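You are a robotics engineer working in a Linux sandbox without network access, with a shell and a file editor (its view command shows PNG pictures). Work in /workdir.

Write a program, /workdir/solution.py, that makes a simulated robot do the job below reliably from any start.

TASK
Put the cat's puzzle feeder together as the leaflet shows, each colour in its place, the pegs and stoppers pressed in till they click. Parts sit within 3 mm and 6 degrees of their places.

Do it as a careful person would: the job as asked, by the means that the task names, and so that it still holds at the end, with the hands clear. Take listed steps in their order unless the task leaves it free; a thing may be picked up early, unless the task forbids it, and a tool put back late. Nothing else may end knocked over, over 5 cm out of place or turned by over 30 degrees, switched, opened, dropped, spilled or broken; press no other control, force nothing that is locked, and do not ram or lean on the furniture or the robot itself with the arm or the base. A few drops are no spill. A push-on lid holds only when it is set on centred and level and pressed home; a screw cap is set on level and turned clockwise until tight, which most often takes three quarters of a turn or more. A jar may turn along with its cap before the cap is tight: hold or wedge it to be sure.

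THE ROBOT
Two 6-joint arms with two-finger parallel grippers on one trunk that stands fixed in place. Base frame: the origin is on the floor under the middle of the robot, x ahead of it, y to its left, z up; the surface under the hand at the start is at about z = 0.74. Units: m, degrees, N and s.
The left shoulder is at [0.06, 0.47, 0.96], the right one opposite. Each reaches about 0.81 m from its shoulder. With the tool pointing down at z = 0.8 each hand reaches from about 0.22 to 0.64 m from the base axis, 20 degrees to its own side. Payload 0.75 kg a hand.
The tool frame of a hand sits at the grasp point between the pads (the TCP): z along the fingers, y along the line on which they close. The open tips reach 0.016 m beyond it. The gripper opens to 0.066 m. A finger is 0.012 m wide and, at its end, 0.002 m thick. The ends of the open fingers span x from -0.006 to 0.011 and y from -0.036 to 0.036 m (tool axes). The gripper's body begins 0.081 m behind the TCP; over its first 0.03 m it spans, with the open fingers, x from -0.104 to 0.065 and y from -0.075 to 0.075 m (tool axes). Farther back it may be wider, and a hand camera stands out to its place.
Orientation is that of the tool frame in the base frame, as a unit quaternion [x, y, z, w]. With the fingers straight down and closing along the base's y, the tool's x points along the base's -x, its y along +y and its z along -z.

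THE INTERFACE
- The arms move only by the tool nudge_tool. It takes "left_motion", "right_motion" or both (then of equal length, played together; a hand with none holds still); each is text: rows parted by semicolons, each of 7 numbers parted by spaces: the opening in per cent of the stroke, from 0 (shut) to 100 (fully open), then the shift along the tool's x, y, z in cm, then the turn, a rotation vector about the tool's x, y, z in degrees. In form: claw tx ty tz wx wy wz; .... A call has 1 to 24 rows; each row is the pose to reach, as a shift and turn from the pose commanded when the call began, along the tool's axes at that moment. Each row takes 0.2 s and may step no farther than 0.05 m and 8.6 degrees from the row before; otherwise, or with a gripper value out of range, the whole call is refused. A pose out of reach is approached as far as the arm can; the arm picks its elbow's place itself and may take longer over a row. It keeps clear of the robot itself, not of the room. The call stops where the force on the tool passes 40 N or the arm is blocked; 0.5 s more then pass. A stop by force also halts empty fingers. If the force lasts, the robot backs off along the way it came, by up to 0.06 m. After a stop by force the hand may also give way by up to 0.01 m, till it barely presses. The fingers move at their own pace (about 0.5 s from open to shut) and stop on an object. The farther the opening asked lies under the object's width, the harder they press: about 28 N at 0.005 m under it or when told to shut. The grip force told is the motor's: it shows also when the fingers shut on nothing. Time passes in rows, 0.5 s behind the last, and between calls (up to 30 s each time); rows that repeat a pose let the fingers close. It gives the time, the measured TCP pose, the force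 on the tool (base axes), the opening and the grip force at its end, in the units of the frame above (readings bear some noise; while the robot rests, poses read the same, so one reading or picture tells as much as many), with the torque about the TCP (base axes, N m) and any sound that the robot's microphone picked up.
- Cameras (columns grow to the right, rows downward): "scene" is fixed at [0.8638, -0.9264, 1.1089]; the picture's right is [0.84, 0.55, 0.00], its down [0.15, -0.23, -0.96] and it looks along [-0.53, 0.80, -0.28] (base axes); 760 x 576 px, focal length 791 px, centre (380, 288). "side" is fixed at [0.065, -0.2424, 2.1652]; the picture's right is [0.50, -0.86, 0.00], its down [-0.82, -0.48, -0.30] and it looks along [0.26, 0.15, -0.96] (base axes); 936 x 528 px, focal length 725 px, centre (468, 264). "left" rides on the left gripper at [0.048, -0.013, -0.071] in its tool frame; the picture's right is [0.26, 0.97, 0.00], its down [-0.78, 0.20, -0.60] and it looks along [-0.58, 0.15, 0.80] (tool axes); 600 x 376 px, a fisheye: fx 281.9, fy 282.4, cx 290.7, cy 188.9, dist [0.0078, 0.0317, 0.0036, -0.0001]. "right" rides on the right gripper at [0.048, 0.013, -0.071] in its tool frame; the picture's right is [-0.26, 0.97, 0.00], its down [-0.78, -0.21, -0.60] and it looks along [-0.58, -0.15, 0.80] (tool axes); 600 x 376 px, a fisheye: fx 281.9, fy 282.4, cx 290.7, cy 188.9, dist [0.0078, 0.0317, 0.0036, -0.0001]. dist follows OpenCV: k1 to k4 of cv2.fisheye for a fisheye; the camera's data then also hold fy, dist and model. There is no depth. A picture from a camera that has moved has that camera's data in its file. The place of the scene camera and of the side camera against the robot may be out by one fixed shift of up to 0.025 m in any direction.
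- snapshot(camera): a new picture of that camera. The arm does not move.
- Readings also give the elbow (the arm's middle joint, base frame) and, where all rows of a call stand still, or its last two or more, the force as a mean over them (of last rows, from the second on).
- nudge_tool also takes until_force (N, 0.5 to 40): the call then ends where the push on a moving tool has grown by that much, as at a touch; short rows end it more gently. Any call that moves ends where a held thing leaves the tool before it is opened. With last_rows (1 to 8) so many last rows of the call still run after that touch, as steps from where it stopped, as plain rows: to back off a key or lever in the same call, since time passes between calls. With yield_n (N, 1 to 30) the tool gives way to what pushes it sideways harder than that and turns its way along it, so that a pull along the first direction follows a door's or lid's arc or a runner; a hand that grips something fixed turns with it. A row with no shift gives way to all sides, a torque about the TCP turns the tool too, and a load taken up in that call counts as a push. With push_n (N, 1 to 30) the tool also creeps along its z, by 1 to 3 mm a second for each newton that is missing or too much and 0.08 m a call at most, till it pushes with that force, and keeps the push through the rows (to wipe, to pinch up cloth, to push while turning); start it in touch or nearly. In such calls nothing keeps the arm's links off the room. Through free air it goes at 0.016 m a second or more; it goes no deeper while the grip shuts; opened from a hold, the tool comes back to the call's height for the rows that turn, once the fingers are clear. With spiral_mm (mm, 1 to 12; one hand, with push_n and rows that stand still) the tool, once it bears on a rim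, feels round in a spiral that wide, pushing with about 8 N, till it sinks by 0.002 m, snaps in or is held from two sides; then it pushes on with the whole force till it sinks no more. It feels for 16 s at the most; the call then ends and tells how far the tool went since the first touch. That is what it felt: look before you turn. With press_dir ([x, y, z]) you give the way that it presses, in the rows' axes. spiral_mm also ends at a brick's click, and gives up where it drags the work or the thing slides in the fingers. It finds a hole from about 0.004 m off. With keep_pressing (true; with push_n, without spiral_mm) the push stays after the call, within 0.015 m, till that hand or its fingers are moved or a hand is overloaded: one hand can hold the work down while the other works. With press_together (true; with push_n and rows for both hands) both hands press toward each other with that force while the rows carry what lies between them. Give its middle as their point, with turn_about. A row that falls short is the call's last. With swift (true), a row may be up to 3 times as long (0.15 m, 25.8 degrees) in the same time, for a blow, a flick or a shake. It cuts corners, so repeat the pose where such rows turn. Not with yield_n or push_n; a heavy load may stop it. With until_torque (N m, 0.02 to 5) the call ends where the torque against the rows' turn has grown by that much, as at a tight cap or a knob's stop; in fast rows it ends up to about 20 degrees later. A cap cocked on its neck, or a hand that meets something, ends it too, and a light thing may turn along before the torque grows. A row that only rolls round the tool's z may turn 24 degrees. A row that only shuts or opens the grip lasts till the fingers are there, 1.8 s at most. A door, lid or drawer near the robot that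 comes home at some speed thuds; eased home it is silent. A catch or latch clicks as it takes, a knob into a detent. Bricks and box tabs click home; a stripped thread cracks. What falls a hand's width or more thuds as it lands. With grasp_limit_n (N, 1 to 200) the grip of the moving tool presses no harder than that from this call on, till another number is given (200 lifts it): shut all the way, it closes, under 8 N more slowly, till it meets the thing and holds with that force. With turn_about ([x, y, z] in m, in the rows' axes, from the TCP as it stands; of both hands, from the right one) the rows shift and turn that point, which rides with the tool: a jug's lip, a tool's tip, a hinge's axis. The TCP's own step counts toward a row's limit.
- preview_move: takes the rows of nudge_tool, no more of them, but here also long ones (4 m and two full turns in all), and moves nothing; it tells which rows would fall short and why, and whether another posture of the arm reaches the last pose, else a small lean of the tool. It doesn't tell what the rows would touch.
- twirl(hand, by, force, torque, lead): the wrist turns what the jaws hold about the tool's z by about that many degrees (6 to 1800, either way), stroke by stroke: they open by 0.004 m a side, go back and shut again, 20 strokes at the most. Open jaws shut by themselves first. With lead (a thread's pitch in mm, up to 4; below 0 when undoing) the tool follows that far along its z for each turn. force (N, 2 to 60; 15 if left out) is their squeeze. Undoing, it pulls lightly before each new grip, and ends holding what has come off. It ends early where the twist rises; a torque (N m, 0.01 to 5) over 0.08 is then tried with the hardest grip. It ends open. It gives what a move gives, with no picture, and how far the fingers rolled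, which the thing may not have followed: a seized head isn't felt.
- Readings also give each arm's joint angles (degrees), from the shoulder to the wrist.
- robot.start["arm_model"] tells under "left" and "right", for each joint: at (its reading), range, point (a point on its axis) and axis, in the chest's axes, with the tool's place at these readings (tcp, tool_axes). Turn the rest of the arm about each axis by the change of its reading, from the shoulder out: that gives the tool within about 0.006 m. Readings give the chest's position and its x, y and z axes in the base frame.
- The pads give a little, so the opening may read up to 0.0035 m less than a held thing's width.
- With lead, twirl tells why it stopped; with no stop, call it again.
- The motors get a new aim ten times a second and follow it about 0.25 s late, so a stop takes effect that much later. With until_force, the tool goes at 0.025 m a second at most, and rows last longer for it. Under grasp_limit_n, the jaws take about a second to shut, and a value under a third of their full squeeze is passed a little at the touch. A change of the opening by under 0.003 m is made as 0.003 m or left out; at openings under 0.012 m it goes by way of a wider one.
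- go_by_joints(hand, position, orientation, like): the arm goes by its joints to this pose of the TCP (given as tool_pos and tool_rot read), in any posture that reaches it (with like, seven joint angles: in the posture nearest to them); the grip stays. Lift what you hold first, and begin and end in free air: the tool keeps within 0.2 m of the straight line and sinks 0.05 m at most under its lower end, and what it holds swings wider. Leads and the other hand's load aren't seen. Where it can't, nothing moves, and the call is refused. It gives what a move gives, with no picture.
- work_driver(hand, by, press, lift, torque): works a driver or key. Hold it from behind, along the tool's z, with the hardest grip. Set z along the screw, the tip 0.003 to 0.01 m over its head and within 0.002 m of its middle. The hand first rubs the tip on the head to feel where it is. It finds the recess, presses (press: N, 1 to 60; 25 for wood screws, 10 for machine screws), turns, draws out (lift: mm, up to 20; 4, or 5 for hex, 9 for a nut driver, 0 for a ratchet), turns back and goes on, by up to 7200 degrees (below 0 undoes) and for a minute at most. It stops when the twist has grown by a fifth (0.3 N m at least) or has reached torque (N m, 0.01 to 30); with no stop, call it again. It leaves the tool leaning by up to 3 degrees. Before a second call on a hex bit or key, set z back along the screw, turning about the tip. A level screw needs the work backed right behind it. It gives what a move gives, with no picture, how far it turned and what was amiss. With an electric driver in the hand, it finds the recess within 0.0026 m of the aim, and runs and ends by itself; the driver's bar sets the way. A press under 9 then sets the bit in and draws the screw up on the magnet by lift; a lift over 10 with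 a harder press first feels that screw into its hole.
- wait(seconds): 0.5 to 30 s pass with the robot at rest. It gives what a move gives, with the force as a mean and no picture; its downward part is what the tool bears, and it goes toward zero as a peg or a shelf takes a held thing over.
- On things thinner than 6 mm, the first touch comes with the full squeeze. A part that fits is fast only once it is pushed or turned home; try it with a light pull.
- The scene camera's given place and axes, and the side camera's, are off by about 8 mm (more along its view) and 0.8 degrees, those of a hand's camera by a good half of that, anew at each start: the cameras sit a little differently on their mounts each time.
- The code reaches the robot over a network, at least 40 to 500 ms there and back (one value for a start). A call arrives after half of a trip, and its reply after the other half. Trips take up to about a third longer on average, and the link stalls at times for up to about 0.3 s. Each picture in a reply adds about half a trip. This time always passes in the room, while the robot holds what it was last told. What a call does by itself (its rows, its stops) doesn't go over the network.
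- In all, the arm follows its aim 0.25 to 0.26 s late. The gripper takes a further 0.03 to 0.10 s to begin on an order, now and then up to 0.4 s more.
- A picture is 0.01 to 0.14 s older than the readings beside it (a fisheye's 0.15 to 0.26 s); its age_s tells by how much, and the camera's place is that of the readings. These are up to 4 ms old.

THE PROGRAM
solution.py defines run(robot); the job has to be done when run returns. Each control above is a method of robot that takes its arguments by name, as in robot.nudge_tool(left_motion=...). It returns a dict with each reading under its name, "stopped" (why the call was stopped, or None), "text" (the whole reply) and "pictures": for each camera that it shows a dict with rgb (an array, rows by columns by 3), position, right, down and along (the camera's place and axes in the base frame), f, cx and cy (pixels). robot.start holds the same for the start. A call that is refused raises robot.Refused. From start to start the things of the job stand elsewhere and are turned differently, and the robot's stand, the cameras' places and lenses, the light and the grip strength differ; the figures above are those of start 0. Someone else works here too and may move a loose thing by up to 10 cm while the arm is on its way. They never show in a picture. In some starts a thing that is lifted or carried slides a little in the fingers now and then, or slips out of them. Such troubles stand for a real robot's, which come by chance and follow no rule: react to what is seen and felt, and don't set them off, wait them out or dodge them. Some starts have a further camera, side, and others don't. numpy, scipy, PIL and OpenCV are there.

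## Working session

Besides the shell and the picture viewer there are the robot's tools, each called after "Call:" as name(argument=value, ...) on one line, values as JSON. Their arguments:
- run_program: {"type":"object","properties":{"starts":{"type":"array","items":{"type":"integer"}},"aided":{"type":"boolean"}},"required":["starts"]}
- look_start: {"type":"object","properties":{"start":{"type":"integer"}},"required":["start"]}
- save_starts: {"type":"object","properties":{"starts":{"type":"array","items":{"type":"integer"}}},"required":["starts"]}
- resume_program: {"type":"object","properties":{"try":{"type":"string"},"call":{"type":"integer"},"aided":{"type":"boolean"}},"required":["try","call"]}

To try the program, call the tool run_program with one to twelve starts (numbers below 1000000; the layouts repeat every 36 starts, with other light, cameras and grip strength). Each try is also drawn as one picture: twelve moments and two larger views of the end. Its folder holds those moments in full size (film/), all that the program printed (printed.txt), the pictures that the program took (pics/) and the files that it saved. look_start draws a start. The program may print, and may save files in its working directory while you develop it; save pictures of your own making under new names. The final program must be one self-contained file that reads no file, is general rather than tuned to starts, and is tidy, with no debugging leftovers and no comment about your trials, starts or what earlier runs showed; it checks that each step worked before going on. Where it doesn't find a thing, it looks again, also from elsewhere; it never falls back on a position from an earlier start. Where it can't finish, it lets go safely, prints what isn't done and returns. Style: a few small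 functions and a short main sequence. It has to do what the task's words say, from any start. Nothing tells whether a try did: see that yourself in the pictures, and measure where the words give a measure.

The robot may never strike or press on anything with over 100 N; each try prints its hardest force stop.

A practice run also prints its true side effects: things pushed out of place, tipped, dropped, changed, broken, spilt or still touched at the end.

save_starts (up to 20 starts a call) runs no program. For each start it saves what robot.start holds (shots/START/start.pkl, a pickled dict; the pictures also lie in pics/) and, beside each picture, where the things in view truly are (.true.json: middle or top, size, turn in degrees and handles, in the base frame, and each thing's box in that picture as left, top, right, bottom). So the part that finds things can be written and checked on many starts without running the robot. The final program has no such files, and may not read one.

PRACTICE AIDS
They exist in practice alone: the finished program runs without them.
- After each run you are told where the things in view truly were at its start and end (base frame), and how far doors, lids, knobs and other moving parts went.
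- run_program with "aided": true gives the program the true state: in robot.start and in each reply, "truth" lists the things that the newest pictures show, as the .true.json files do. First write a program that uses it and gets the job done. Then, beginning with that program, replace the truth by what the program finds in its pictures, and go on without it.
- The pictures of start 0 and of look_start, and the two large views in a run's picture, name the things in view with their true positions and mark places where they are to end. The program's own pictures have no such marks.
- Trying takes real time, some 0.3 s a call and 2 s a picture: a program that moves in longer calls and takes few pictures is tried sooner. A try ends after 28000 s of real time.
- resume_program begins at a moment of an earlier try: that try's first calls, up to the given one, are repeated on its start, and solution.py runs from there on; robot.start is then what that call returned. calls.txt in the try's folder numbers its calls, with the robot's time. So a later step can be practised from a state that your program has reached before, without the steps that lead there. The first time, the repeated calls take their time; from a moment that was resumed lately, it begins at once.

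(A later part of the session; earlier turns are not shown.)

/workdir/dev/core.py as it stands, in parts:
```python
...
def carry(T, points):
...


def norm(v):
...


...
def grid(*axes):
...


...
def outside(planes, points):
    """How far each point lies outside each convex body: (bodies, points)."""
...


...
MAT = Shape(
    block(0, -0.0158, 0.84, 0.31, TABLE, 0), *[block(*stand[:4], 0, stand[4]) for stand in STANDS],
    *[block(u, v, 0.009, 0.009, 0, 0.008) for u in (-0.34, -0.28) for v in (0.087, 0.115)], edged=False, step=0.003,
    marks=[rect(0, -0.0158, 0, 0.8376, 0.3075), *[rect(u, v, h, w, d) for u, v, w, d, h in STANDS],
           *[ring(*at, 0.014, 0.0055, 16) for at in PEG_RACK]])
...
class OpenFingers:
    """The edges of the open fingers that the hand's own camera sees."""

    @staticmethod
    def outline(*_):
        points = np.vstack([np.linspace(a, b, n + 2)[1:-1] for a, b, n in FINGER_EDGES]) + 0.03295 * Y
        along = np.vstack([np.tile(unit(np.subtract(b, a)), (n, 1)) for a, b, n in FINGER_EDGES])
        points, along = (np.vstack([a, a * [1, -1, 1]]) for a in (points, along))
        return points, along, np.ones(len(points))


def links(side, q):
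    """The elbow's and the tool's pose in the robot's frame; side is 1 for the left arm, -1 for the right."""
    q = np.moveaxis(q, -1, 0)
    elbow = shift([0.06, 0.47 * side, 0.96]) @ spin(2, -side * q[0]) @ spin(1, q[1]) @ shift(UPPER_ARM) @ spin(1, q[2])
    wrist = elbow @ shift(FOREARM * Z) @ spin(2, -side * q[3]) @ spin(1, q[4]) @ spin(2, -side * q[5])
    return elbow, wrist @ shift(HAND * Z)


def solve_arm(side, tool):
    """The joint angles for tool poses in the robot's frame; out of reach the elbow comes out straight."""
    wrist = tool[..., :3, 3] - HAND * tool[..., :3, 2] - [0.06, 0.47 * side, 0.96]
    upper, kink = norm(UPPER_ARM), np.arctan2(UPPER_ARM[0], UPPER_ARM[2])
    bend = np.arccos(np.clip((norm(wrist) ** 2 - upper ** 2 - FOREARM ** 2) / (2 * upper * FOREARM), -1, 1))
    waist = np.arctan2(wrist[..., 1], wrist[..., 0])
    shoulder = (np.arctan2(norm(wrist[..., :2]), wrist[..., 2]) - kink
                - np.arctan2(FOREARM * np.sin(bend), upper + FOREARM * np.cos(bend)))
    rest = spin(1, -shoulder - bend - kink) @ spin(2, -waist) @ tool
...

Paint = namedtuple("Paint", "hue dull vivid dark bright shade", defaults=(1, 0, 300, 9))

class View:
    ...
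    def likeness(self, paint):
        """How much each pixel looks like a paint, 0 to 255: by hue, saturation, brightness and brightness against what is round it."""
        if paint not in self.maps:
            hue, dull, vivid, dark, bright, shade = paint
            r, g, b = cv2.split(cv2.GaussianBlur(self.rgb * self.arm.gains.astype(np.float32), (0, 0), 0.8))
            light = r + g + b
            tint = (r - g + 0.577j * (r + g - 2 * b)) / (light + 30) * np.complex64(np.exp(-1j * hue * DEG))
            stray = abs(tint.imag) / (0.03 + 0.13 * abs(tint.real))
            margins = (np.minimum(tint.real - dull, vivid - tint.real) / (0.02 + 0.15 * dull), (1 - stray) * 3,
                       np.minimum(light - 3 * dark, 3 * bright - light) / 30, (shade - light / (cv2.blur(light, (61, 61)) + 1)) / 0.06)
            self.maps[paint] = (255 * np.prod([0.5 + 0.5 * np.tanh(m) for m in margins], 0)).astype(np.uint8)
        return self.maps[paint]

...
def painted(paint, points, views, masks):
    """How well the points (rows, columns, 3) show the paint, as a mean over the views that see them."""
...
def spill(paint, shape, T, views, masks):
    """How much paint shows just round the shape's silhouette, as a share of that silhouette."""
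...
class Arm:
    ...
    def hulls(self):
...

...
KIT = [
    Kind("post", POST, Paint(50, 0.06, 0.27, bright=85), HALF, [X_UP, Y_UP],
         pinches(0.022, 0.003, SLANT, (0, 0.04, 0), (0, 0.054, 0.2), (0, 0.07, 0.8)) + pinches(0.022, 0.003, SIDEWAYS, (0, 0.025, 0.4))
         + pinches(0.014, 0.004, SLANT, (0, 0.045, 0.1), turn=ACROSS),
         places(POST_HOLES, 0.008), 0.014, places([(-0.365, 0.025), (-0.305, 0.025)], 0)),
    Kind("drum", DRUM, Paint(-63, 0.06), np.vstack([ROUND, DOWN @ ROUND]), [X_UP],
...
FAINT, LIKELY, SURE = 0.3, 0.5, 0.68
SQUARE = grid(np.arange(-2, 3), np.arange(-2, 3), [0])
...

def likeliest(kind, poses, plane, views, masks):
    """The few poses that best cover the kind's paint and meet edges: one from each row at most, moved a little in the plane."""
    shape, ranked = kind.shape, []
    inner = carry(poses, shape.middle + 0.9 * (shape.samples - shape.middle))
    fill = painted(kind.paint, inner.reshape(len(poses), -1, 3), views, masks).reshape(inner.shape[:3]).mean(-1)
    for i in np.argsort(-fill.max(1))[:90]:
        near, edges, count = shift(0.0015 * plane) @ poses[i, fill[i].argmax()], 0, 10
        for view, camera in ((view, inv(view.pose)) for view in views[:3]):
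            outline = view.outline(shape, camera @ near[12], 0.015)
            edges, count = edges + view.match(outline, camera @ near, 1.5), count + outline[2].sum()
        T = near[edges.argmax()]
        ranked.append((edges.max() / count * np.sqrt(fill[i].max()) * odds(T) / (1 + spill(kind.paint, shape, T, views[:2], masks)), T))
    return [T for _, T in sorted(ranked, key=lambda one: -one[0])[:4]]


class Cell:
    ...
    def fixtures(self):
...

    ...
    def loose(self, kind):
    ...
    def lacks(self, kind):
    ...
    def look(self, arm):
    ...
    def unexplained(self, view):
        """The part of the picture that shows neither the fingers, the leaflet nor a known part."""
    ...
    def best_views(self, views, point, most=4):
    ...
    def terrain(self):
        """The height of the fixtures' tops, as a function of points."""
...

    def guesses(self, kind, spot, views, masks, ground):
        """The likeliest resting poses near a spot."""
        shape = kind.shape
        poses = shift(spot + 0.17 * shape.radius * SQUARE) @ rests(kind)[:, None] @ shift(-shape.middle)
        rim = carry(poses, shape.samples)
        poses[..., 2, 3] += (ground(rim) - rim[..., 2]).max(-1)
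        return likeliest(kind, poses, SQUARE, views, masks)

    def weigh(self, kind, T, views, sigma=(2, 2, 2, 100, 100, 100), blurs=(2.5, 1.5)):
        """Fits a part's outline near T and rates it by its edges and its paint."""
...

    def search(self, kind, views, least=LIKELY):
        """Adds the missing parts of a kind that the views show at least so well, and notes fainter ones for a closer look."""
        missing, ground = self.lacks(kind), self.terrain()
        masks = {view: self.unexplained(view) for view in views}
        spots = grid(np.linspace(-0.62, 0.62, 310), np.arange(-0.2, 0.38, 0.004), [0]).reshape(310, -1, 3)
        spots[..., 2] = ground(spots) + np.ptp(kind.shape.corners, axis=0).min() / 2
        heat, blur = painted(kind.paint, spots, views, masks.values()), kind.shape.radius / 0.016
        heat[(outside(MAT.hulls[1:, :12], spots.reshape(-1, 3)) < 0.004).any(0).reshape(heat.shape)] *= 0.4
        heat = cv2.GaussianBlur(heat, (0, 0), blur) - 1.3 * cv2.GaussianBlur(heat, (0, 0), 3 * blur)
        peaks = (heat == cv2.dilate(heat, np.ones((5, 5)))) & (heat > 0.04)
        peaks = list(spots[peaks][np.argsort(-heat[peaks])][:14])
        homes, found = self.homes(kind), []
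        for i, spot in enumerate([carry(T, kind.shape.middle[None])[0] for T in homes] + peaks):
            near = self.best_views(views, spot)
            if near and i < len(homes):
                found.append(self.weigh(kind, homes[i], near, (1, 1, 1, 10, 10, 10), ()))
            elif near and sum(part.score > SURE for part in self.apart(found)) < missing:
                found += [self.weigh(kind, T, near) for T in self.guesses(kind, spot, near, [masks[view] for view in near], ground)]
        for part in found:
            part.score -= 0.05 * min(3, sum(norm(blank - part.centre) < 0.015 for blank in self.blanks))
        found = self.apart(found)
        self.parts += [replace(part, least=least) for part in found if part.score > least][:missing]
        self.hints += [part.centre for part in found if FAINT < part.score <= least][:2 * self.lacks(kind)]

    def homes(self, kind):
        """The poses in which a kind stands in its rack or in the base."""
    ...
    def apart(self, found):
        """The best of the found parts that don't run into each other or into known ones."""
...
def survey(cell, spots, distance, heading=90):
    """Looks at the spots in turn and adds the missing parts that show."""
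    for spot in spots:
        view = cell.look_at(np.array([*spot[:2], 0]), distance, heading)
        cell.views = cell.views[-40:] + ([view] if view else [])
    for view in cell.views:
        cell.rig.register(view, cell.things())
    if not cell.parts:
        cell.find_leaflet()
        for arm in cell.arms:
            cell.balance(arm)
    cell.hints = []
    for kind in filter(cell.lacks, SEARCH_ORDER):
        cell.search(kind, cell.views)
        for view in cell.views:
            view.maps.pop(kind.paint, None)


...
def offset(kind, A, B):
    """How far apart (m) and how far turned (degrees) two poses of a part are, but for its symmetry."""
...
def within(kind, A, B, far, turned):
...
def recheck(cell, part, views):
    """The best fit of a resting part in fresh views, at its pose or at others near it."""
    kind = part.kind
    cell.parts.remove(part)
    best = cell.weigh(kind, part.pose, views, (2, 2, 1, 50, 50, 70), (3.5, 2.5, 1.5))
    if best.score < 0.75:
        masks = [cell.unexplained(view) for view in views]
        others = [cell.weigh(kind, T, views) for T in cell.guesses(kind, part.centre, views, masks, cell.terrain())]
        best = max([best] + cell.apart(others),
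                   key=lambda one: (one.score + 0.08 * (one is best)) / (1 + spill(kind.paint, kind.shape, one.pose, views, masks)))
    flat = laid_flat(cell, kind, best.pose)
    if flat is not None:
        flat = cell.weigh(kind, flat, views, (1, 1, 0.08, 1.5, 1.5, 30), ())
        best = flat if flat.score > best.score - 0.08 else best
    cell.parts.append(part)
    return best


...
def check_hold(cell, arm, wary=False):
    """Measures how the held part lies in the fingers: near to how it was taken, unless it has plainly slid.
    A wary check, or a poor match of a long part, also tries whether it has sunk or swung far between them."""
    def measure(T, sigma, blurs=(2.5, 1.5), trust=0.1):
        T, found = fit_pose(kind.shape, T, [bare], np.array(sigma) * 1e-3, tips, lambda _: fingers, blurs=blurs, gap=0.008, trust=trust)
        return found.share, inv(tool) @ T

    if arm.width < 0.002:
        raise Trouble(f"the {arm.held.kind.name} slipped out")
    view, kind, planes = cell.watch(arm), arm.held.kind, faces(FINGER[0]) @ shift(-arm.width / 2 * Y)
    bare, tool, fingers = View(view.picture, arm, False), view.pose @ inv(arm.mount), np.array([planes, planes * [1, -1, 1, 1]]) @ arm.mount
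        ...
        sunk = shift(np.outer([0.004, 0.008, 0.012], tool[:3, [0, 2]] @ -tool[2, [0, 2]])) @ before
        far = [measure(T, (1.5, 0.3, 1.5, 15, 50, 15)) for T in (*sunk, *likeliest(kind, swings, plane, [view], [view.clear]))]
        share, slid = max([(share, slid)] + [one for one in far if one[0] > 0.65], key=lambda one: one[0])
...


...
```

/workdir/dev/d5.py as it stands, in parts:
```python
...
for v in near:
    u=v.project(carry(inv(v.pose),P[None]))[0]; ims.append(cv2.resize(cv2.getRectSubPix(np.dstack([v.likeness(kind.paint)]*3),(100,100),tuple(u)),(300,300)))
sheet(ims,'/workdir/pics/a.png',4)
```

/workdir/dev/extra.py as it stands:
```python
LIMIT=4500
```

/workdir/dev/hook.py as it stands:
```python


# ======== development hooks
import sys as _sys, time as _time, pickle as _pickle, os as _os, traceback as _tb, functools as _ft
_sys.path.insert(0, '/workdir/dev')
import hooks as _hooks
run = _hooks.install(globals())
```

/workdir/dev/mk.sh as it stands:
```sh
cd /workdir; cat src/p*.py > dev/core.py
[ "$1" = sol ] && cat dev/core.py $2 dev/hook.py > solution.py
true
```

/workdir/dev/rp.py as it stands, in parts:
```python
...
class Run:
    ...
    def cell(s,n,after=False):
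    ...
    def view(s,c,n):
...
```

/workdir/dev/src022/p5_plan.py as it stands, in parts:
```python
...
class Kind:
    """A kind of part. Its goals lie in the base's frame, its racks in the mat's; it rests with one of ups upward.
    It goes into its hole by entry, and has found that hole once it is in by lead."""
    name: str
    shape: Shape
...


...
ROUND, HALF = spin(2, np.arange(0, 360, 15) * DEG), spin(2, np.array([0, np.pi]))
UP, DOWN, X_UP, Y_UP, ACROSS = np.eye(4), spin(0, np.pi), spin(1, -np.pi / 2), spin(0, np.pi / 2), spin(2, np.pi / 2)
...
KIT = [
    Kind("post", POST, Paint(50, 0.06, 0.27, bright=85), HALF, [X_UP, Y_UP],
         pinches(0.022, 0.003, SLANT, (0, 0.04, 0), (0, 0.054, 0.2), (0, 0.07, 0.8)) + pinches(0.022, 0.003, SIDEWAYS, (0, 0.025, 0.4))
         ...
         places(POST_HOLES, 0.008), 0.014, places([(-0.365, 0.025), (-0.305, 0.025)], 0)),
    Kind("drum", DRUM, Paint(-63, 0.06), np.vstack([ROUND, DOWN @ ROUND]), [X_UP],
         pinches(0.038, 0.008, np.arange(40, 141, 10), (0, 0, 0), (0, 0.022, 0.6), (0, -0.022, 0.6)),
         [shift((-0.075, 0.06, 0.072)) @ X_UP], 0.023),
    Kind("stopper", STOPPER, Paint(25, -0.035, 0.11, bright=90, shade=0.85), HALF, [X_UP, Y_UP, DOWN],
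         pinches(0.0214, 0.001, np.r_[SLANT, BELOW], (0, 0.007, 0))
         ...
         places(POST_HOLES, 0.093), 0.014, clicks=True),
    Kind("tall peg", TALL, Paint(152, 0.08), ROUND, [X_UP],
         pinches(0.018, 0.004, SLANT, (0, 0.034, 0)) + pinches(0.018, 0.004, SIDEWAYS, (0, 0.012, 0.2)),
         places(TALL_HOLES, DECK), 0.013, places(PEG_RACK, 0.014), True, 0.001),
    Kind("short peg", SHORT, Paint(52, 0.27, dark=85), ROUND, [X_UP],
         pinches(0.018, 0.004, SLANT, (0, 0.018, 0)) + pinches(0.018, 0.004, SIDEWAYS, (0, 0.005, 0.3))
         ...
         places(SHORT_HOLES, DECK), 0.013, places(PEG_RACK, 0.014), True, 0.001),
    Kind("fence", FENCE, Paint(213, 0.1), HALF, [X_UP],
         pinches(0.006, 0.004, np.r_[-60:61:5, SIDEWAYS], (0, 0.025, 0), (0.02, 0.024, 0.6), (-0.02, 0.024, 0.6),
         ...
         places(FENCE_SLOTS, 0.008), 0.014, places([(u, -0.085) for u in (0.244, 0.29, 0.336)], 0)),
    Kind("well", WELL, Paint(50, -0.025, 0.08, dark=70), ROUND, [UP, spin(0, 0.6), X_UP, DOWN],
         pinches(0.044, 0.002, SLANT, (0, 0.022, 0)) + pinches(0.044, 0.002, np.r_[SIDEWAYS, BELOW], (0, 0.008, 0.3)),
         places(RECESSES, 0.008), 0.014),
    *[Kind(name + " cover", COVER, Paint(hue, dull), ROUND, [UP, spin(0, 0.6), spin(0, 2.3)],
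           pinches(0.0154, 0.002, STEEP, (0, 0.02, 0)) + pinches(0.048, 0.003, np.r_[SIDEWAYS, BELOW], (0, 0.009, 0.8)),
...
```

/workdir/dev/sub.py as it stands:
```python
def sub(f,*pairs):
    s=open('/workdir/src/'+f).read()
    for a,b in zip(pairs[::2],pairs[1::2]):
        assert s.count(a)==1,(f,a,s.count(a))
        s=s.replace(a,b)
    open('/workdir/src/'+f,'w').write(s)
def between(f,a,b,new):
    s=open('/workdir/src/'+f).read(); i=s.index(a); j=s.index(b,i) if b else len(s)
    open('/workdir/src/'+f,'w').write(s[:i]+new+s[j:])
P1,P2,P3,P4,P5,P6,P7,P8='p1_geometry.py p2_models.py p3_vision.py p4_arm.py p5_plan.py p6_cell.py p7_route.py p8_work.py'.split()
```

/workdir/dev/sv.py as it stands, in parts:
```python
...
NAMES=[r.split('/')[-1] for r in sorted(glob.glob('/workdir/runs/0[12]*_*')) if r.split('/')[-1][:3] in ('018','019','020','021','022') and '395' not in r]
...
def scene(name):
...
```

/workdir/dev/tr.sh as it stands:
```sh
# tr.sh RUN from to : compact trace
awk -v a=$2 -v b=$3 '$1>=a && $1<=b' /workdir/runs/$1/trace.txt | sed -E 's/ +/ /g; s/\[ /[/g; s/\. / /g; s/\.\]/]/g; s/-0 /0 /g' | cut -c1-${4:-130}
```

```bash
cd /workdir/dev; cat > e.py <<'E'
from sub import *
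sub(P3,'Paint = namedtuple("Paint", "hue dull vivid dark bright shade", defaults=(1, 0, 300, 9))',
 'Paint = namedtuple("Paint", "hue dull vivid dark bright shade soft wide", defaults=(1, 0, 300, 9, 0.02, 0.03))',
 'hue, dull, vivid, dark, bright, shade = paint','hue, dull, vivid, dark, bright, shade, soft, wide = paint',
 '(0.03 + 0.13 * abs(tint.real))','(wide + 0.13 * abs(tint.real))','(0.02 + 0.15 * dull)','(soft + 0.15 * dull)')
E
python e.py; sh mk.sh; cat > d9.py <<'E'
from sv import *
import time
PS=[Paint(25, -0.035, 0.11, bright=90, shade=0.85),Paint(-30,-.003,.04,bright=100,soft=.006,wide=.06),Paint(-30,-.004,.04,bright=100,shade=1.1,soft=.007,wide=.06)]
for name in NAMES[int(sys.argv[1])::2]:
    c,views,Ts=scene(name); base=list(c.parts); out=[]; kind=KIT[2]
    for P in PS:
        kind.paint=P; c.parts=list(base); c.hints=[]; c.blanks=[]; t=time.time(); c.search(kind,views); t=time.time()-t; s=''
        for T in Ts:
            m=[p for p in c.loose(kind) if offset(kind,p.pose,T)[0]<.008]
            s+=('%.2f%s '%(m[0].score,' ' if within(kind,m[0].pose,T,.004,20) else '?')) if m else 'hint  ' if any(norm(h-T[:3,3])<.02 for h in c.hints) else '----  '
        s+=' '.join('F%.2f'%p.score for p in c.loose(kind) if all(offset(kind,p.pose,T)[0]>=.008 for T in Ts))
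        out.append('%-20s %2.0fs'%(s,t))
    print(name[-3:],' | '.join(out),flush=True)
E
export OMP_NUM_THREADS=1 OPENBLAS_NUM_THREADS=1; (timeout 570 python d9.py 0 > /tmp/a0.txt 2>&1 & timeout 570 python d9.py 1 > /tmp/a1.txt 2>&1; wait); cat /tmp/a0.txt /tmp/a1.txt
```

```text
253 0.71  0.55?           3s | 0.68  hint            3s | 0.69  0.51?           3s
257 0.62  hint            3s | 0.65  0.62            3s | 0.65  0.64            3s
272 ----  hint  F0.55     3s | hint  hint            3s | hint  hint            3s
276 0.74  0.64            3s | hint  0.61            3s | hint  0.61            3s
282 0.66  0.65            3s | 0.69  0.69            1s | 0.70  0.71            1s
292 0.63  hint            3s | 0.64  hint            3s | 0.66  hint            3s
295 0.69  0.58            3s | 0.64  0.57            4s | 0.67  0.60            5s
298 0.68  hint            6s | 0.65  hint            5s | 0.62  hint            5s
300 0.72  ----  F0.50     4s | 0.79  0.59            3s | 0.78  0.60            3s
302 0.55  ----            5s | hint  0.54            4s | 0.56  0.53            4s
306 hint  0.54?           5s | 0.61  0.52?           4s | 0.63  hint            4s
309 0.66  0.63            5s | 0.59  0.67            5s | 0.59  0.63            5s
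313 0.78  0.69            3s | 0.68? 0.71            1s | 0.69? 0.69            1s
315 0.69  0.60?           5s | 0.75  hint            5s | 0.75  hint            5s
319 0.69                  5s | 0.69                  5s | 0.69                  5s
325 0.68  0.62?           6s | 0.68  0.57?           5s | 0.67  0.53?           5s
339 hint  hint            5s | hint  0.64            5s | 0.52  0.65            6s
348 0.76  ----  F0.65     5s | 0.54? ----  F0.58     5s | 0.66? ----  F0.57     5s
356 0.61? 0.62            5s | ----  0.65  F0.50     5s | ----  0.66  F0.54     5s
358 0.68  hint            6s | 0.69  0.56            5s | 0.67  0.58            5s
360 0.63  0.62            5s | 0.67  0.64            5s | 0.72  0.61            5s
363 0.69  0.60            6s | 0.66  0.61            6s | 0.68  0.63            6s
374 0.64  0.61            5s | 0.60  0.64            4s | 0.64  0.64            5s
376 0.68  0.55            5s | 0.66  0.58            5s | 0.66  0.59            5s
390 0.65  0.68            6s | 0.66  0.72            6s | 0.67  0.72            6s
254 0.64  0.53            3s | 0.68  0.54            3s | 0.71  0.53            3s
267 ----  0.59  F0.60     3s | ----  0.58  F0.59     3s | ----  0.57  F0.59     3s
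274 0.56? 0.64            3s | 0.54? 0.62            3s | 0.54? 0.50?           3s
280 0.68  0.70            2s | 0.64  hint            3s | 0.63  0.58            3s
287 0.72  0.57            3s | 0.74  0.56            3s | 0.75  0.57            3s
294 0.62  0.60            3s | hint  hint            3s | 0.55  0.59            3s
297 0.68  0.64            3s | 0.64  0.61            3s | 0.65  0.60            5s
299 0.74  0.77            3s | 0.58  0.79            5s | 0.57  0.80            5s
301 0.60  0.61            5s | hint  0.58            4s | 0.65  0.60            4s
305 0.70  0.59            5s | hint  ----            5s | 0.52  ----            5s
307 0.70  0.68            1s | 0.74  hint            4s | 0.76  hint            4s
311 hint  0.54            5s | hint  0.54            5s | 0.52? 0.57            5s
314 hint  0.69?           5s | hint  0.62?           5s | hint  0.66?           5s
317 0.73  hint            5s | 0.59  hint            5s | 0.64  hint            5s
338 0.68  ----            5s | 0.66  0.65            5s | 0.65  0.64            5s
329 0.62  hint            5s | 0.66  hint            4s | 0.68  hint            5s
344 0.50? 0.52            5s | 0.50? 0.52?           5s | 0.51? 0.57?           5s
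352 0.67  0.62            4s | 0.64  0.52            4s | 0.63  0.50            5s
357 0.58? hint            5s | hint  hint            4s | hint  hint            4s
359 0.68  0.64            5s | 0.70  0.59            5s | 0.69  0.59            5s
362 0.66  0.60            6s | 0.58  hint            5s | 0.61  0.51?           5s
368 0.70  hint            6s | 0.71  0.72            1s | 0.70  0.73            1s
375 0.57  0.69            5s | 0.53  0.65            5s | 0.57  0.65            5s
382 0.63? ----            6s | 0.56  0.67            5s | 0.56  0.67            5s
```

```bash
cd /workdir/dev; grep -n "paint" ../src/p[4-8]*.py hooks.py extra.py hook.py | grep -v "Paint(" 
```

```text
../src/p5_plan.py:9:    paint: Paint
../src/p6_cell.py:13:    """The few poses that best cover the kind's paint and meet edges: one from each row at most, moved a little in the plane."""
../src/p6_cell.py:16:    fill = painted(kind.paint, inner.reshape(len(poses), -1, 3), views, masks).reshape(inner.shape[:3]).mean(-1)
../src/p6_cell.py:23:        ranked.append((edges.max() / count * np.sqrt(fill[i].max()) * odds(T) / (1 + spill(kind.paint, shape, T, views[:2], masks)), T))
../src/p6_cell.py:225:        """Fits a part's outline near T and rates it by its edges and its paint."""
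../src/p6_cell.py:229:        fill = painted(kind.paint, points[None], views, [view.clear for view in views])[0]
../src/p6_cell.py:239:        heat, blur = painted(kind.paint, spots, views, masks.values()), kind.shape.radius / 0.016
../src/p8_work.py:30:            view.maps.pop(kind.paint, None)
../src/p8_work.py:78:                   key=lambda one: (one.score + 0.08 * (one is best)) / (1 + spill(kind.paint, kind.shape, one.pose, views, masks)))
```

```bash
cd /workdir/dev; cat > e.py <<'E'
from sub import *
import re
sub(P5,'    paint: Paint\n','    paints: list\n',
 'POST, Paint(50, 0.06, 0.27, bright=85),','POST, [Paint(50, 0.06, 0.27, bright=85)],',
 'Paint(-63, 0.06),','[Paint(-63, 0.06)],',
 'STOPPER, Paint(25, -0.035, 0.11, bright=90, shade=0.85), HALF, [X_UP, Y_UP, DOWN],',
 'STOPPER, [Paint(-30, -0.004, 0.04, 0, 100, 1.1, 0.007, 0.06), Paint(25, -0.035, 0.11, 0, 90, 0.85)],\n         HALF, [X_UP, Y_UP, DOWN],',
 'Paint(152, 0.08),','[Paint(152, 0.08)],','Paint(52, 0.27, dark=85),','[Paint(52, 0.27, dark=85)],','Paint(213, 0.1),','[Paint(213, 0.1)],',
 'Paint(50, -0.025, 0.08, dark=70),','[Paint(50, -0.025, 0.08, dark=70)],','Paint(hue, dull),','[Paint(hue, dull)],',
 '"""A kind of part. Its goals','"""A kind of part, which may look like any of its paints. Its goals',
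 " lie in the base's frame, its racks in the mat's; it rests with one of ups upward.\n    It goes into"," lie in the base's frame, its racks in the mat's.\n    It rests with one of ups upward, goes into")
sub(P6,'def likeliest(kind, poses, plane, views, masks):','def likeliest(shape, paint, poses, plane, views, masks):',
 "best cover the kind's paint and","best cover the paint and",
 '    shape, ranked = kind.shape, []\n    inner = carry(poses, shape.middle + 0.9 * (shape.samples - shape.middle))','    inner, ranked = carry(poses, shape.middle + 0.9 * (shape.samples - shape.middle)), []',
 'fill = painted(kind.paint, inner','fill = painted(paint, inner','spill(kind.paint, shape, T, views[:2]','spill(paint, shape, T, views[:2]',
 'def guesses(self, kind, spot,','def guesses(self, kind, paint, spot,','likeliest(kind, poses, SQUARE','likeliest(shape, paint, poses, SQUARE',
 '''        fill = painted(kind.paint, points[None], views, [view.clear for view in views])[0]
        fill = np.average(fill, weights=1e-3 + (outside(self.fixtures(), points) > 0).all(0))
''','''        fills = [painted(paint, points[None], views, [view.clear for view in views])[0] for paint in kind.paints]
        fill = np.average(fills, 1, 1e-3 + (outside(self.fixtures(), points) > 0).all(0)).max()
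''')
between(P6,'    def search(self','        for part in found:\n            part.score -=','''    @staticmethod
    def patches(shape, paint, masks, ground):
        """The spots on the table where the views show a patch of the paint of about the shape's size, the plainest first."""
        spots = grid(np.linspace(-0.62, 0.62, 310), np.arange(-0.2, 0.38, 0.004), [0]).reshape(310, -1, 3)
        spots[..., 2] = ground(spots) + np.ptp(shape.corners, axis=0).min() / 2
        heat, blur = painted(paint, spots, masks.keys(), masks.values()), shape.radius / 0.016
        heat[(outside(MAT.hulls[1:, :12], spots.reshape(-1, 3)) < 0.004).any(0).reshape(heat.shape)] *= 0.4
        heat = cv2.GaussianBlur(heat, (0, 0), blur) - 1.3 * cv2.GaussianBlur(heat, (0, 0), 3 * blur)
        peaks = (heat == cv2.dilate(heat, np.ones((5, 5)))) & (heat > 0.04)
        return spots[peaks][np.argsort(-heat[peaks])][:14]

    def search(self, kind, views, least=LIKELY):
        """Adds the missing parts of a kind that the views show at least so well, and notes fainter ones for a closer look."""
        missing, ground, found = self.lacks(kind), self.terrain(), []
        masks = {view: self.unexplained(view) for view in views}
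        for T in self.homes(kind):
            near = self.best_views(views, carry(T, kind.shape.middle[None])[0])
            found += [self.weigh(kind, T, near, (1, 1, 1, 10, 10, 10), ())] if near else []
        for paint in kind.paints:
            for spot in self.patches(kind.shape, paint, masks, ground):
                near = self.best_views(views, spot)
                if near and sum(part.score > SURE for part in self.apart(found)) < missing:
                    found += [self.weigh(kind, T, near) for T in self.guesses(kind, paint, spot, near, [masks[view] for view in near], ground)]
''')
sub(P8,'''        for view in cell.views:
            view.maps.pop(kind.paint, None)''','''        for view, paint in product(cell.views, kind.paints):
            view.maps.pop(paint, None)''',
 '''        others = [cell.weigh(kind, T, views) for T in cell.guesses(kind, part.centre, views, masks, cell.terrain())]
        best = max([best] + cell.apart(others),
                   key=lambda one: (one.score + 0.08 * (one is best)) / (1 + spill(kind.paint, kind.shape, one.pose, views, masks)))
''','''        others = [cell.weigh(kind, T, views) for paint in kind.paints for T in cell.guesses(kind, paint, part.centre, views, masks, cell.terrain())]
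        best = max([best] + cell.apart(others),
                   key=lambda one: (one.score + 0.08 * (one is best)) / (1 + spill(kind.paints[0], kind.shape, one.pose, views, masks)))
''','likeliest(kind, swings,','likeliest(kind.shape, kind.paints[0], swings,')
E
python e.py; sh mk.sh; sed -n 1,22p ../src/p5_plan.py; cat > d9.py <<'E'
from sv import *
import time
for name in NAMES[int(sys.argv[1])::2]:
    c,views,Ts=scene(name); base=list(c.parts); out=[]; kind=KIT[2]
    c.hints=[]; c.blanks=[]; t=time.time(); c.search(kind,views); t=time.time()-t; s=''
    for T in Ts:
        m=[p for p in c.loose(kind) if offset(kind,p.pose,T)[0]<.008]
        s+=('%.2f%s '%(m[0].score,' ' if within(kind,m[0].pose,T,.004,20) else '?')) if m else 'hint  ' if any(norm(h-T[:3,3])<.02 for h in c.hints) else '----  '
    s+=' '.join('F%.2f'%p.score for p in c.loose(kind) if all(offset(kind,p.pose,T)[0]>=.008 for T in Ts))
    print(name[-3:],'%-20s %2.0fs'%(s,t),flush=True)
E
export OMP_NUM_THREADS=1 OPENBLAS_NUM_THREADS=1; (timeout 570 python d9.py 0 > /tmp/a0.txt 2>&1 & timeout 570 python d9.py 1 > /tmp/a1.txt 2>&1; wait); paste /tmp/a0.txt /tmp/a1.txt
```

```text
# ---------------------------------------------------------------- parts and grasps

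@dataclass(eq=False)
class Kind:
    """A kind of part, which may look like any of its paints. Its goals lie in the base's frame, its racks in the mat's.
    It rests with one of ups upward, goes into its hole by entry, and has found that hole once it is in by lead."""
    name: str
    shape: Shape
    paints: list
    turns: np.ndarray
    ups: list
    grasps: list
    goals: list
    entry: float
    racks: list = field(default_factory=list)
    clicks: bool = False
    lead: float = 0.003


@dataclass(eq=False)
class Part:
    """A part that was found. It counts as seen with a score of least or more."""
253 0.71  0.56?          12s	254 0.70  0.54           11s
257 0.66  0.64           11s	267 ----  0.59  F0.60    11s
272 ----  hint  F0.56    11s	274 0.58? 0.68           11s
276 0.74  0.64           12s	280 0.69  0.70            8s
282 0.70  0.71            1s	287 0.76  0.59           11s
292 0.67  hint           11s	294 0.62  0.57           11s
295 0.70  0.58           12s	297 0.70  0.64           10s
298 0.69  hint           12s	299 0.74  0.80            7s
300 0.79  0.65            8s	301 0.65  0.61           10s
302 0.56  0.53           11s	305 0.71  0.58           11s
306 0.70  0.54?          11s	307 0.77  0.68            7s
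309 0.66  0.65           10s	311 hint  0.57           10s
313 0.73? 0.71            1s	314 0.56  0.71?          12s
315 0.77  0.61?          11s	317 0.73  hint           10s
319 0.69                 12s	338 0.71  0.65           10s
325 0.69  0.63?          11s	329 0.68  0.55?          11s
339 0.56  0.71           11s	344 0.52? 0.55?          12s
348 0.75  ----  F0.63    11s	352 0.68  0.64           10s
356 0.60? 0.69           11s	357 0.64  hint           10s
358 0.69  0.63           11s	359 0.70  0.64           11s
360 0.69  0.62           12s	362 0.67  0.59           12s
363 0.73  0.61           13s	368 0.71  0.74            2s
374 0.65  0.64           10s	375 0.58  0.69           11s
376 0.68  0.57           11s	382 0.63? 0.73           12s
390 0.68  0.72            7s	
```

```bash
cd /workdir/dev; export OMP_NUM_THREADS=1 OPENBLAS_NUM_THREADS=1; sed -i 's/v.likeness(kind.paint)/v.likeness(kind.paints[0])/' d5.py; (python d5.py 2>&1 | tail -12 & python dry.py 006_start37 2>&1 | tail -3; wait)
```

```text
[('fe', False), ('fe', False), ('fe', False), ('re', False), ('ye', False), ('bl', False), ('ta', False), ('ta', False)] 19
[338, 311, 267, 294]
  weigh [-185.   47.    6.] [1.  0.1 0. ] 0.68 [52.8 43.9 29.7 24.6] [62.  52.6 37.3 43.8] [338, 311, 267, 294]
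  weigh [-185.   47.    7.] [ 1.   0.1 -0.1] 0.62 [51.2 47.7 34.5 25.3] [72.  66.2 48.3 49.3] [338, 311, 267, 294]
  weigh [-186.   47.    7.] [ 1. -0.  0.] 0.66 [51.3 44.1 28.7 26.8] [65.6 52.  40.  50.8] [338, 311, 267, 294]
  weigh [-190.   48.    9.] [-0.   1.  -0.1] 0.44 [42.3 32.2 17.9 12.3] [58.4 59.7 43.6 47.2] [338, 311, 267, 294]
[(array([-185.3,   47.2,    6.2]), np.float64(0.6824925521069224))] []
po po dr st st ta ta ta sh sh sh fe fe fe we we we re ye bl ok | calls 780 troubles 0 real 91 cpu 91 MB 207
```

```bash
cd /workdir/dev; sh tr.sh 022_start362 425 500 190
```

```text
 425 grip 39/50 w16.5 [0.2 0 0.1 0 -0.2 0 ] slid 0.00 reg 284/286
 427 at [0.2 -0.3 9 ] [-0.1 -0.1 -0.1] F [-7 -8 4]
 428 grip 28/50 w16.5 [0 0 -0.1 0 -0.2 0 ] slid 0.08 reg 254/256
 430 at [0.9 -1.2 1.6] [-0.3 -0.3 -0.1] F [-2 -1 4]
 432 at [0.3 -0.5 -4.2] [0.2 -0.3 -0.1] F [-3 -3 6]
 434 at [0.1 -0.3 -5.8] [0.1 0 -0.1] F [-1 -2 9]
 436 TEXT heard: snap
 436 at [0.2 -0.2 -10.4] [-0.2 0.2 -0.3] F [-1 -4 11]
 438 at [0 -0.3 -10.4] [-0.2 0.3 -0.2] F [-3 -4 -1]
 438 let_go w16.5
 440 DONE short peg 26
 440 ===== short peg [133 24 22]
 440 plan short peg [393.7 22 9.2] up [1 0 0] right w18 o34 lean 50 c0.0 doubt 0.0 (False,)
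 443 recheck 0.77 [0.4 1 ]
 448 TEXT stopped in row 1 (right hand): the force on the tool passed its limit at 46 N (the readings are from after the stop); the commanded pose is now the measured one
 450 TROUBLE stopped in row 1 (right hand): the force on the tool passed its limit at 46 N (the readings are from after the stop); the commanded pose is now the measured one
 450 recover
 450 let_go w28.2
 452 plan short peg [393.9 21.8 9.3] up [1 0 0] right w18 o34 lean 51 c0.0 doubt 0.4 (False,)
 454 recheck 0.77 [0.3 2 ]
 459 TEXT stopped in row 1 (right hand): the force on the tool passed its limit at 46 N (the readings are from after the stop); the commanded pose is now the measured one
 461 TROUBLE stopped in row 1 (right hand): the force on the tool passed its limit at 46 N (the readings are from after the stop); the commanded pose is now the measured one
 461 recover
 461 let_go w29.4
 463 plan short peg [393.7 21.7 9.2] up [1 0 0] right w18 o34 lean 50 c0.0 doubt 0.8 (False,)
 465 recheck 0.74 [0.9 2 ]
 470 TEXT stopped in row 1 (right hand): the force on the tool passed its limit at 46 N (the readings are from after the stop); the commanded pose is now the measured one
 472 TROUBLE stopped in row 1 (right hand): the force on the tool passed its limit at 46 N (the readings are from after the stop); the commanded pose is now the measured one
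 472 recover
 472 let_go w30.3
 474 plan short peg [394.3 22.4 9 ] up [1 0 0] right w10 o14 lean -21 c0.8 doubt 1.2 (False,)
 476 recheck 0.82 [0.4 0.4]
 481 closed w8.7 miss [-0.3 0.4 -0.1 0 -0.1 -0.2]
 483 grip 74/91 w8.7 [0.6 -0.1 0.2 0 -0.2 -0.2] slid 0.05 reg 182/204
 483 place spot [484 26 -3] cost 0.5 rest 4.1 lean -15 q [-10 36 99 -13 56 -45]
 485 grip 74/93 w8.7 [-0.1 0 0.1 0 -0.1 0 ] slid 0.01 reg 55/59
 487 at [0.9 1.2 8.7] [0.3 0.1 0.2] F [1 -1 4]
 489 at [0.5 -0.5 0.5] [-0.3 0 0.2] F [-6 1 5]
 491 at [0.6 -0.3 0.5] [-0.3 0 0.2] F [-1 0 -1]
 491 let_go w8.7
 494 recheck 0.82 [0.7 0.6]
 494 plan short peg [490.4 19.4 -3 ] up [1 -0.3 0 ] right w18 o34 lean 45 c0.0 doubt 1.2 (False,)
 496 recheck 0.63 [0.5 0 ]
```

```bash
cd /workdir/dev; export OMP_NUM_THREADS=1 OPENBLAS_NUM_THREADS=1; cat > d10.py <<'E'
from rp import *
R=Run('022_start362')
for n in range(441,451):
    m,k,r=R.L[n]; print(n,m,str({a:(np.round(b,3).tolist() if not isinstance(b,str) else b[:70]) for a,b in k.items()})[:150], [np.round(r.get('right_'+x,0),4).tolist() for x in ('tool_pos','contact_force','grip_width','joint angles')])
print([n for n in R.snaps if 440<n<485])
E
python d10.py; cat ../src/p4_arm.py
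```

```text
441 nudge_tool {'right_motion': '52.2727 0.0693 0.2388 0.3198 -0.5645 -0.1910 0.3064;52.2727 1.9122 -0.'} [[0.386, -0.2536, 0.8897], [9.4, 1.7, -3.4], 0.0345, [11.4, 15.6, 0.0, 118.6, 58.7, 60.0, -110.3]]
442 nudge_tool {'right_motion': '51.5152 0.2572 -0.8783 -1.1368 4.1587 -4.2421 3.0553;51.5152 0.6812 -1'} [[0.3914, -0.5211, 0.8075], [-0.6, -0.4, 4.2], 0.0345, [-25.3, 17.7, 0.0, 152.8, 136.8, 44.2, -151.8]]
443 snapshot {'camera': 'right'} [0, 0, 0, 0]
444 go_by_joints {'hand': 'right', 'position': [0.422, -0.515, 0.786], 'orientation': [0.054, 0.894, 0.121, 0.427], 'like': [-20.924, 25.759, 0.0, 147.092, 143.279, 46 [[0.4166, -0.5152, 0.7815], [-3.9, 0.0, 6.2], 0.0345, [-21.3, 26.1, 0.0, 147.6, 142.8, 46.6, -155.2]]
445 wait {'seconds': 0.5} [[0.4175, -0.5154, 0.7816], [-3.4, 0.8, 4.1], 0.0345, [-21.3, 26.2, 0.0, 147.5, 142.9, 46.7, -155.2]]
446 go_by_joints {'hand': 'right', 'position': [0.431, -0.513, 0.778], 'orientation': [0.053, 0.894, 0.121, 0.427], 'like': [-19.531, 27.946, 0.0, 145.231, 144.932, 47 [[0.4216, -0.5155, 0.7772], [-25.5, -2.9, 25.3], 0.0348, [-20.8, 27.6, 0.0, 146.6, 144.1, 47.3, -155.6]]
447 wait {'seconds': 0.5} [[0.4217, -0.5156, 0.7772], [-23.4, -2.8, 22.9], 0.0348, [-20.8, 27.6, 0.0, 146.6, 144.1, 47.3, -155.6]]
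448 nudge_tool {'right_motion': '0.0000 0.0000 0.0000 0.0000 0.0000 0.0000 0.0000;0.0000 0.0000 0.0000 '} [[0.421, -0.5123, 0.7784], [-2.1, -2.4, 2.6], 0.0282, [-20.6, 27.4, 0.0, 146.9, 143.8, 47.7, -155.8]]
449 go_by_joints {'hand': 'right', 'position': [0.426, -0.514, 0.784], 'orientation': [0.055, 0.892, 0.122, 0.432], 'like': [-20.433, 26.745, 0.0, 146.466, 144.181, 47 [[0.421, -0.5123, 0.7785], [-7.0, 0.8, 2.6], 0.0282, [-20.6, 27.4, 0.0, 146.9, 143.8, 47.7, -155.8]]
450 wait {'seconds': 0.5} [[0.421, -0.5123, 0.7784], [-6.9, -0.4, 2.9], 0.0282, [-20.6, 27.4, 0.0, 146.9, 143.8, 47.6, -155.8]]
[443, 454, 465, 476, 483]
# ---------------------------------------------------------------- calibration and motion

class Rig:
    """A Kalman filter over the base's x, y and yaw on the mat and over four errors of each arm, six numbers each:
    those of its stand, of its joints and of its tool, and a passing one that fades as the posture changes."""
    PASSING = np.repeat([0.0012, 0.004], 3)

    def __init__(self):
        self.robot, self.state, self.postures = inv(flat_pose(0.45, 0, -np.pi / 2, MAT_HEIGHT)), np.zeros(51), {}
        self.spread = self.noise(0, [0.03, 0.03, 0.008, 0.008, 0.008, 0.01], [0.08, 0.02, 0.02, 0.08, 0.08, 0.08], np.repeat([0.002, 0.01], 3))

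    @staticmethod
    def noise(base, stand=0, joints=0, tool=0):
        arm = [np.broadcast_to(sigma, 6) for sigma in (stand, joints, tool, 0)]
        return np.diag(np.concatenate([base * np.array([1, 1, 5]), *arm, *arm]) ** 2)

    @staticmethod
    def errors(side, state):
        return np.split(state[..., 3:27] if side > 0 else state[..., 27:], 4, -1)

    @property
    def base(self):
        return flat_pose(*self.state[:3])

    def tool(self, side, q, x=0):
        """The tool's true pose at these joint readings."""
        stand, joints, tool, passing = self.errors(side, self.state + x)
        return self.robot @ twist(stand) @ links(side, q + joints)[1] @ twist(tool + passing)

    def joints(self, side, T):
        """The joint readings at which the tool truly stands at this pose."""
        stand, joints, tool, passing = self.errors(side, self.state)
        return solve_arm(side, inv(self.robot @ twist(stand)) @ T @ inv(twist(tool + passing))) - joints

    def camera(self, view):
        """The view's pose as the filter has it, and how that and the base's pose change with the state."""
        poses = self.tool(view.arm.side, view.q, 1e-6 * np.eye(52, 51, -1)) @ view.arm.mount
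        return poses[0], np.vstack([untwist(inv(poses[0]) @ poses[1:]).T / 1e-6, np.eye(3, 51)])

    def jolt(self, base, mat=0):
        """Allows for the base and the mat to have moved by about so much."""
        self.spread = self.spread + self.noise(base, mat * np.array([1, 1, 0, 0, 0, 2]))

    def fade(self, side, q):
        kept, which = np.ones(51), self.errors(side, np.arange(51))[3]
        kept[which] = 0.98 * np.exp(-norm(q - self.postures.get(side, np.inf)) / (40 * DEG))
        self.state, self.spread, self.postures[side] = kept * self.state, np.outer(kept, kept) * self.spread, q
        self.spread[which, which] += (1 - kept[which] ** 2) * self.PASSING ** 2
        self.jolt(3e-5, 3e-5)

    def gain(self, slopes):
        return np.linalg.solve(slopes @ self.spread @ slopes.T, slopes @ self.spread).T

    def adopt(self, view, base):
        """Takes over the poses that were found for the view and the base."""
        self.state[:3] = planar(base)
        self.fade(view.arm.side, view.q)
        for _ in range(5):
            camera, slopes = self.camera(view)
            self.state = self.state + self.gain(slopes)[:, :6] @ untwist(inv(camera) @ view.pose)

    def register(self, view, blockers):
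        """Fits the mat and the base in the view and sets its pose. Returns whether both are where expected."""
        def frames(x):
            camera = inv(view.pose @ twist(x[:, :6]))
            return np.stack([camera @ shift(x[:, 9:]), camera @ flat_pose(*(self.state[:3] + x[:, 6:9]).T)], 1)

        def attempt(spread, wider, blurs):
            prior = block_diag(slopes @ spread @ slopes.T, np.eye(3) * 4e-4 ** 2)
            return fit(frames, targets, wider * prior, blurs, gap=0.016, trust=1 / wider), spread

        self.fade(view.arm.side, view.q)
        view.pose, slopes = self.camera(view)
        targets = [(view, MAT, np.vstack([blockers, BASE.bounds(self.base)]) @ view.pose), (view, BASE, blockers @ view.pose)]
        found, spread = attempt(self.spread, 1, ())
        for moved, least in ((0, 0.5), (0.004, 0.75)):
            if (found.hits < 0.75 * found.counts - 5).any():
                again, doubt = attempt(self.spread + self.noise(moved, [moved / 2] * 2 + [0] * 3 + [moved]), 3, (7, 5, 3.5, 2.5, 1.5))
                if again.share > max(least, found.share + 20 / (found.counts.sum() + 5)):
                    found, spread = again, doubt
        if (found.hits < 0.45 * found.counts - 12).any():
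            return False
        self.spread = spread
        gain = self.gain(slopes)
        rest = np.eye(51) - gain @ slopes
        self.state, self.spread = self.state + gain @ found.x[:9], rest @ spread @ rest.T + gain @ found.spread[:9, :9] @ gain.T
        view.pose = self.camera(view)[0]
        return True


class Link:
    """The robot's controls, with the newest readings and whether the last catch that was heard took hold."""

    def __init__(self, robot):
        self.robot, self.readings, self.latched = robot, robot.start, False

    def __call__(self, control, **arguments):
        try:
            reply = getattr(self.robot, control)(**arguments)
        except self.robot.Refused as refusal:
            raise Trouble(str(refusal))
        self.readings = {**self.readings, **reply}
        for sound in re.findall(r"\b(snap|click|pop)\b", " ".join(re.findall("heard:.*", reply["text"]))):
            self.latched = sound != "pop"
        return reply


class Arm:
    """One arm. Its joints stick and sag, so each order leads its aim by the lag that is to be expected."""
    STIFFNESS = np.array([120, 265, 280, 58, 100, 20])
    STILL = np.radians([0.04, 0.08, 0.08, 0.05, 0.05, 0.1])

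    def __init__(self, link, rig, side):
        self.link, self.rig, self.side, self.name = link, rig, side, "left" if side > 0 else "right"
        self.mount, self.gains, self.opening, self.bias = MOUNTS[side], np.ones(3), STROKE, np.zeros((2, 6))
        self.held = self.grip = self.first_grip = self.order = None

    @property
    def q(self):
        turn = Rotation.from_quat(self.link.readings[self.name + "_tool_rot"]).as_matrix()
        return solve_arm(self.side, pose(turn, self.link.readings[self.name + "_tool_pos"]))

    @property
    def width(self):
        return self.link.readings[self.name + "_grip_width"]

    def tool(self, q=None):
        return self.rig.tool(self.side, self.q if q is None else q)

    def joints(self, tool):
        return self.rig.joints(self.side, tool)

    def hulls(self):
        return hand_hulls(self.tool(), self.width)

    def order_for(self, q, way=0):
        """The order that brings the joints to q when they come along this way."""
        reach = 0.306 * np.sin(q[1] + 0.2) + 0.3 * np.sin(q[1] + q[2])
        falling, rising = self.bias + np.radians([[0.28, 3.8 * reach, 0.9, 0.1, 0.12, 0.3], [-0.28, 0.85 * reach, 0.1, -0.12, -0.06, -0.26]])
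        return q - (rising + falling + (rising - falling) * np.clip(way / self.STILL, -1, 1)) / 2

    def jump(self, order):
        """Gives the joints one order, which lands more exactly than rows do, and lets the arm come to rest."""
        T = links(self.side, order)[1]
        reply = self.link("go_by_joints", hand=self.name, position=T[:3, 3].tolist(),
                          orientation=Rotation.from_matrix(T[:3, :3]).as_quat().tolist(), like=np.insert(order / DEG, 2, 0).tolist())
        self.order = order
        self.link("wait", seconds=0.5)
        return reply["stopped"]

    def go(self, order):
        """Jumps to the order or, where that is refused, as it is near the other hand, goes there by rows."""
        try:
            stopped = self.jump(order)
        except Trouble:
            stopped = self.send([order] * 2)
        self.unless(stopped)

    def anchor(self):
        """Gives the arm a known order for where it stands, since rows count from the last order."""
        self.order = self.order_for(self.q)
        with suppress(Trouble):
            self.jump(self.order)

    def unless(self, stopped):
        if stopped:
            self.anchor()
            raise Trouble(stopped)

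    def nudge(self, openings, rows, **options):
        rows = np.c_[np.clip(100 * openings / STROKE, 0, 100), rows * np.repeat([100, 1 / DEG], 3)]
        text = ";".join(" ".join(f"{v:.4f}" for v in row) for row in rows)
        return self.link("nudge_tool", **{self.name + "_motion": text}, **options)["stopped"]

    def send(self, orders, opening=None):
        """Plays joint orders as rows, adding rows where a step is too long. The opening changes half way."""
        before, self.opening, path = self.opening, self.opening if opening is None else opening, [self.order]
        for order in orders:
            poses = links(self.side, np.linspace(path[-1], order, 9))[1]
            steps = untwist(inv(poses[:-1]) @ poses[1:]) * 8
            rows = 1 + int(max(norm(steps[:, :3]).max() / 0.044, norm(steps[:, 3:]).max() / (7.8 * DEG)))
            path += list(np.linspace(path[-1], order, rows + 1)[1:])
        path, openings = np.array(path), np.where(np.arange(len(path)) < 0.4 * (len(path) - 2), before, self.opening)
        for some in np.array_split(np.arange(1, len(path)), 1 + (len(path) - 2) // 24):
            stopped = self.nudge(openings[some], untwist(inv(links(self.side, self.order)[1]) @ links(self.side, path[some])[1]))
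            self.order = path[some[-1]]
            self.unless(stopped or abs(self.q - self.order).max() > 8 * DEG and "the arm fell short")

    def follow(self, path, opening=None):
        """Moves through joint readings, after taking up the joints' play."""
        path = [self.q, *path]
        ways = np.diff(path, axis=0)
        orders = [self.order_for(q, way) for q, way in zip(path, [ways[0], *ways])]
        self.send(orders + orders[-1:], opening)

    def glide(self, tool):
        """Moves the tool in a straight line."""
        start = self.tool()
        self.follow(self.near(self.joints(start @ twist(np.linspace(0, 1, 4)[1:, None] * untwist(inv(start) @ tool)))))

    def near(self, q):
        if abs(q - self.q).max() > 60 * DEG:
            raise Trouble("the arm can't go straight there")
        return q

    def step(self, tool, push=0, at=TIP):
        """A short move to a pose, at which a point of the tool is to push straight down with that force."""
        q = self.near(self.joints(tool))
        heights = carry(self.tool(q + 1e-6 * np.eye(7, 6, -1)), at[None])[:, 0, 2]
        q = q - (heights[1:] - heights[0]) / 1e-6 * push / self.STIFFNESS
        self.go(self.order_for(q, q - self.q))

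    def creep(self, tool):
        """A short move in free air, which teaches the lags."""
        way = self.joints(tool) - self.q
        self.step(tool)
        error = np.clip(self.q - self.joints(tool), -0.4 * DEG, 0.4 * DEG) * [way < -2 * self.STILL, way > 2 * self.STILL]
        self.bias = np.clip(self.bias + [0.25, 0.25, 0.15, 0.1, 0.1, 0.1] * error, -0.6 * DEG, 0.6 * DEG)

    def seek(self):
        """Feels round for the hole under the held part."""
        here, below = links(self.side, self.joints(shift([0 * Z, -0.01 * Z]) @ self.tool()))[1]
        way = unit((below - here)[:3, 3] @ links(self.side, self.order)[1][:3, :3])
        self.nudge(np.full(2, self.opening), np.zeros((2, 6)), push_n=4, spiral_mm=4, press_dir=way.tolist())
        self.anchor()

    def squeeze(self, opening):
        self.send([self.order] * 3, opening)

    def let_go(self, opening):
        self.held = None
        self.squeeze(opening)
        self.glide(self.tool() @ shift(-BACK * Z))
```

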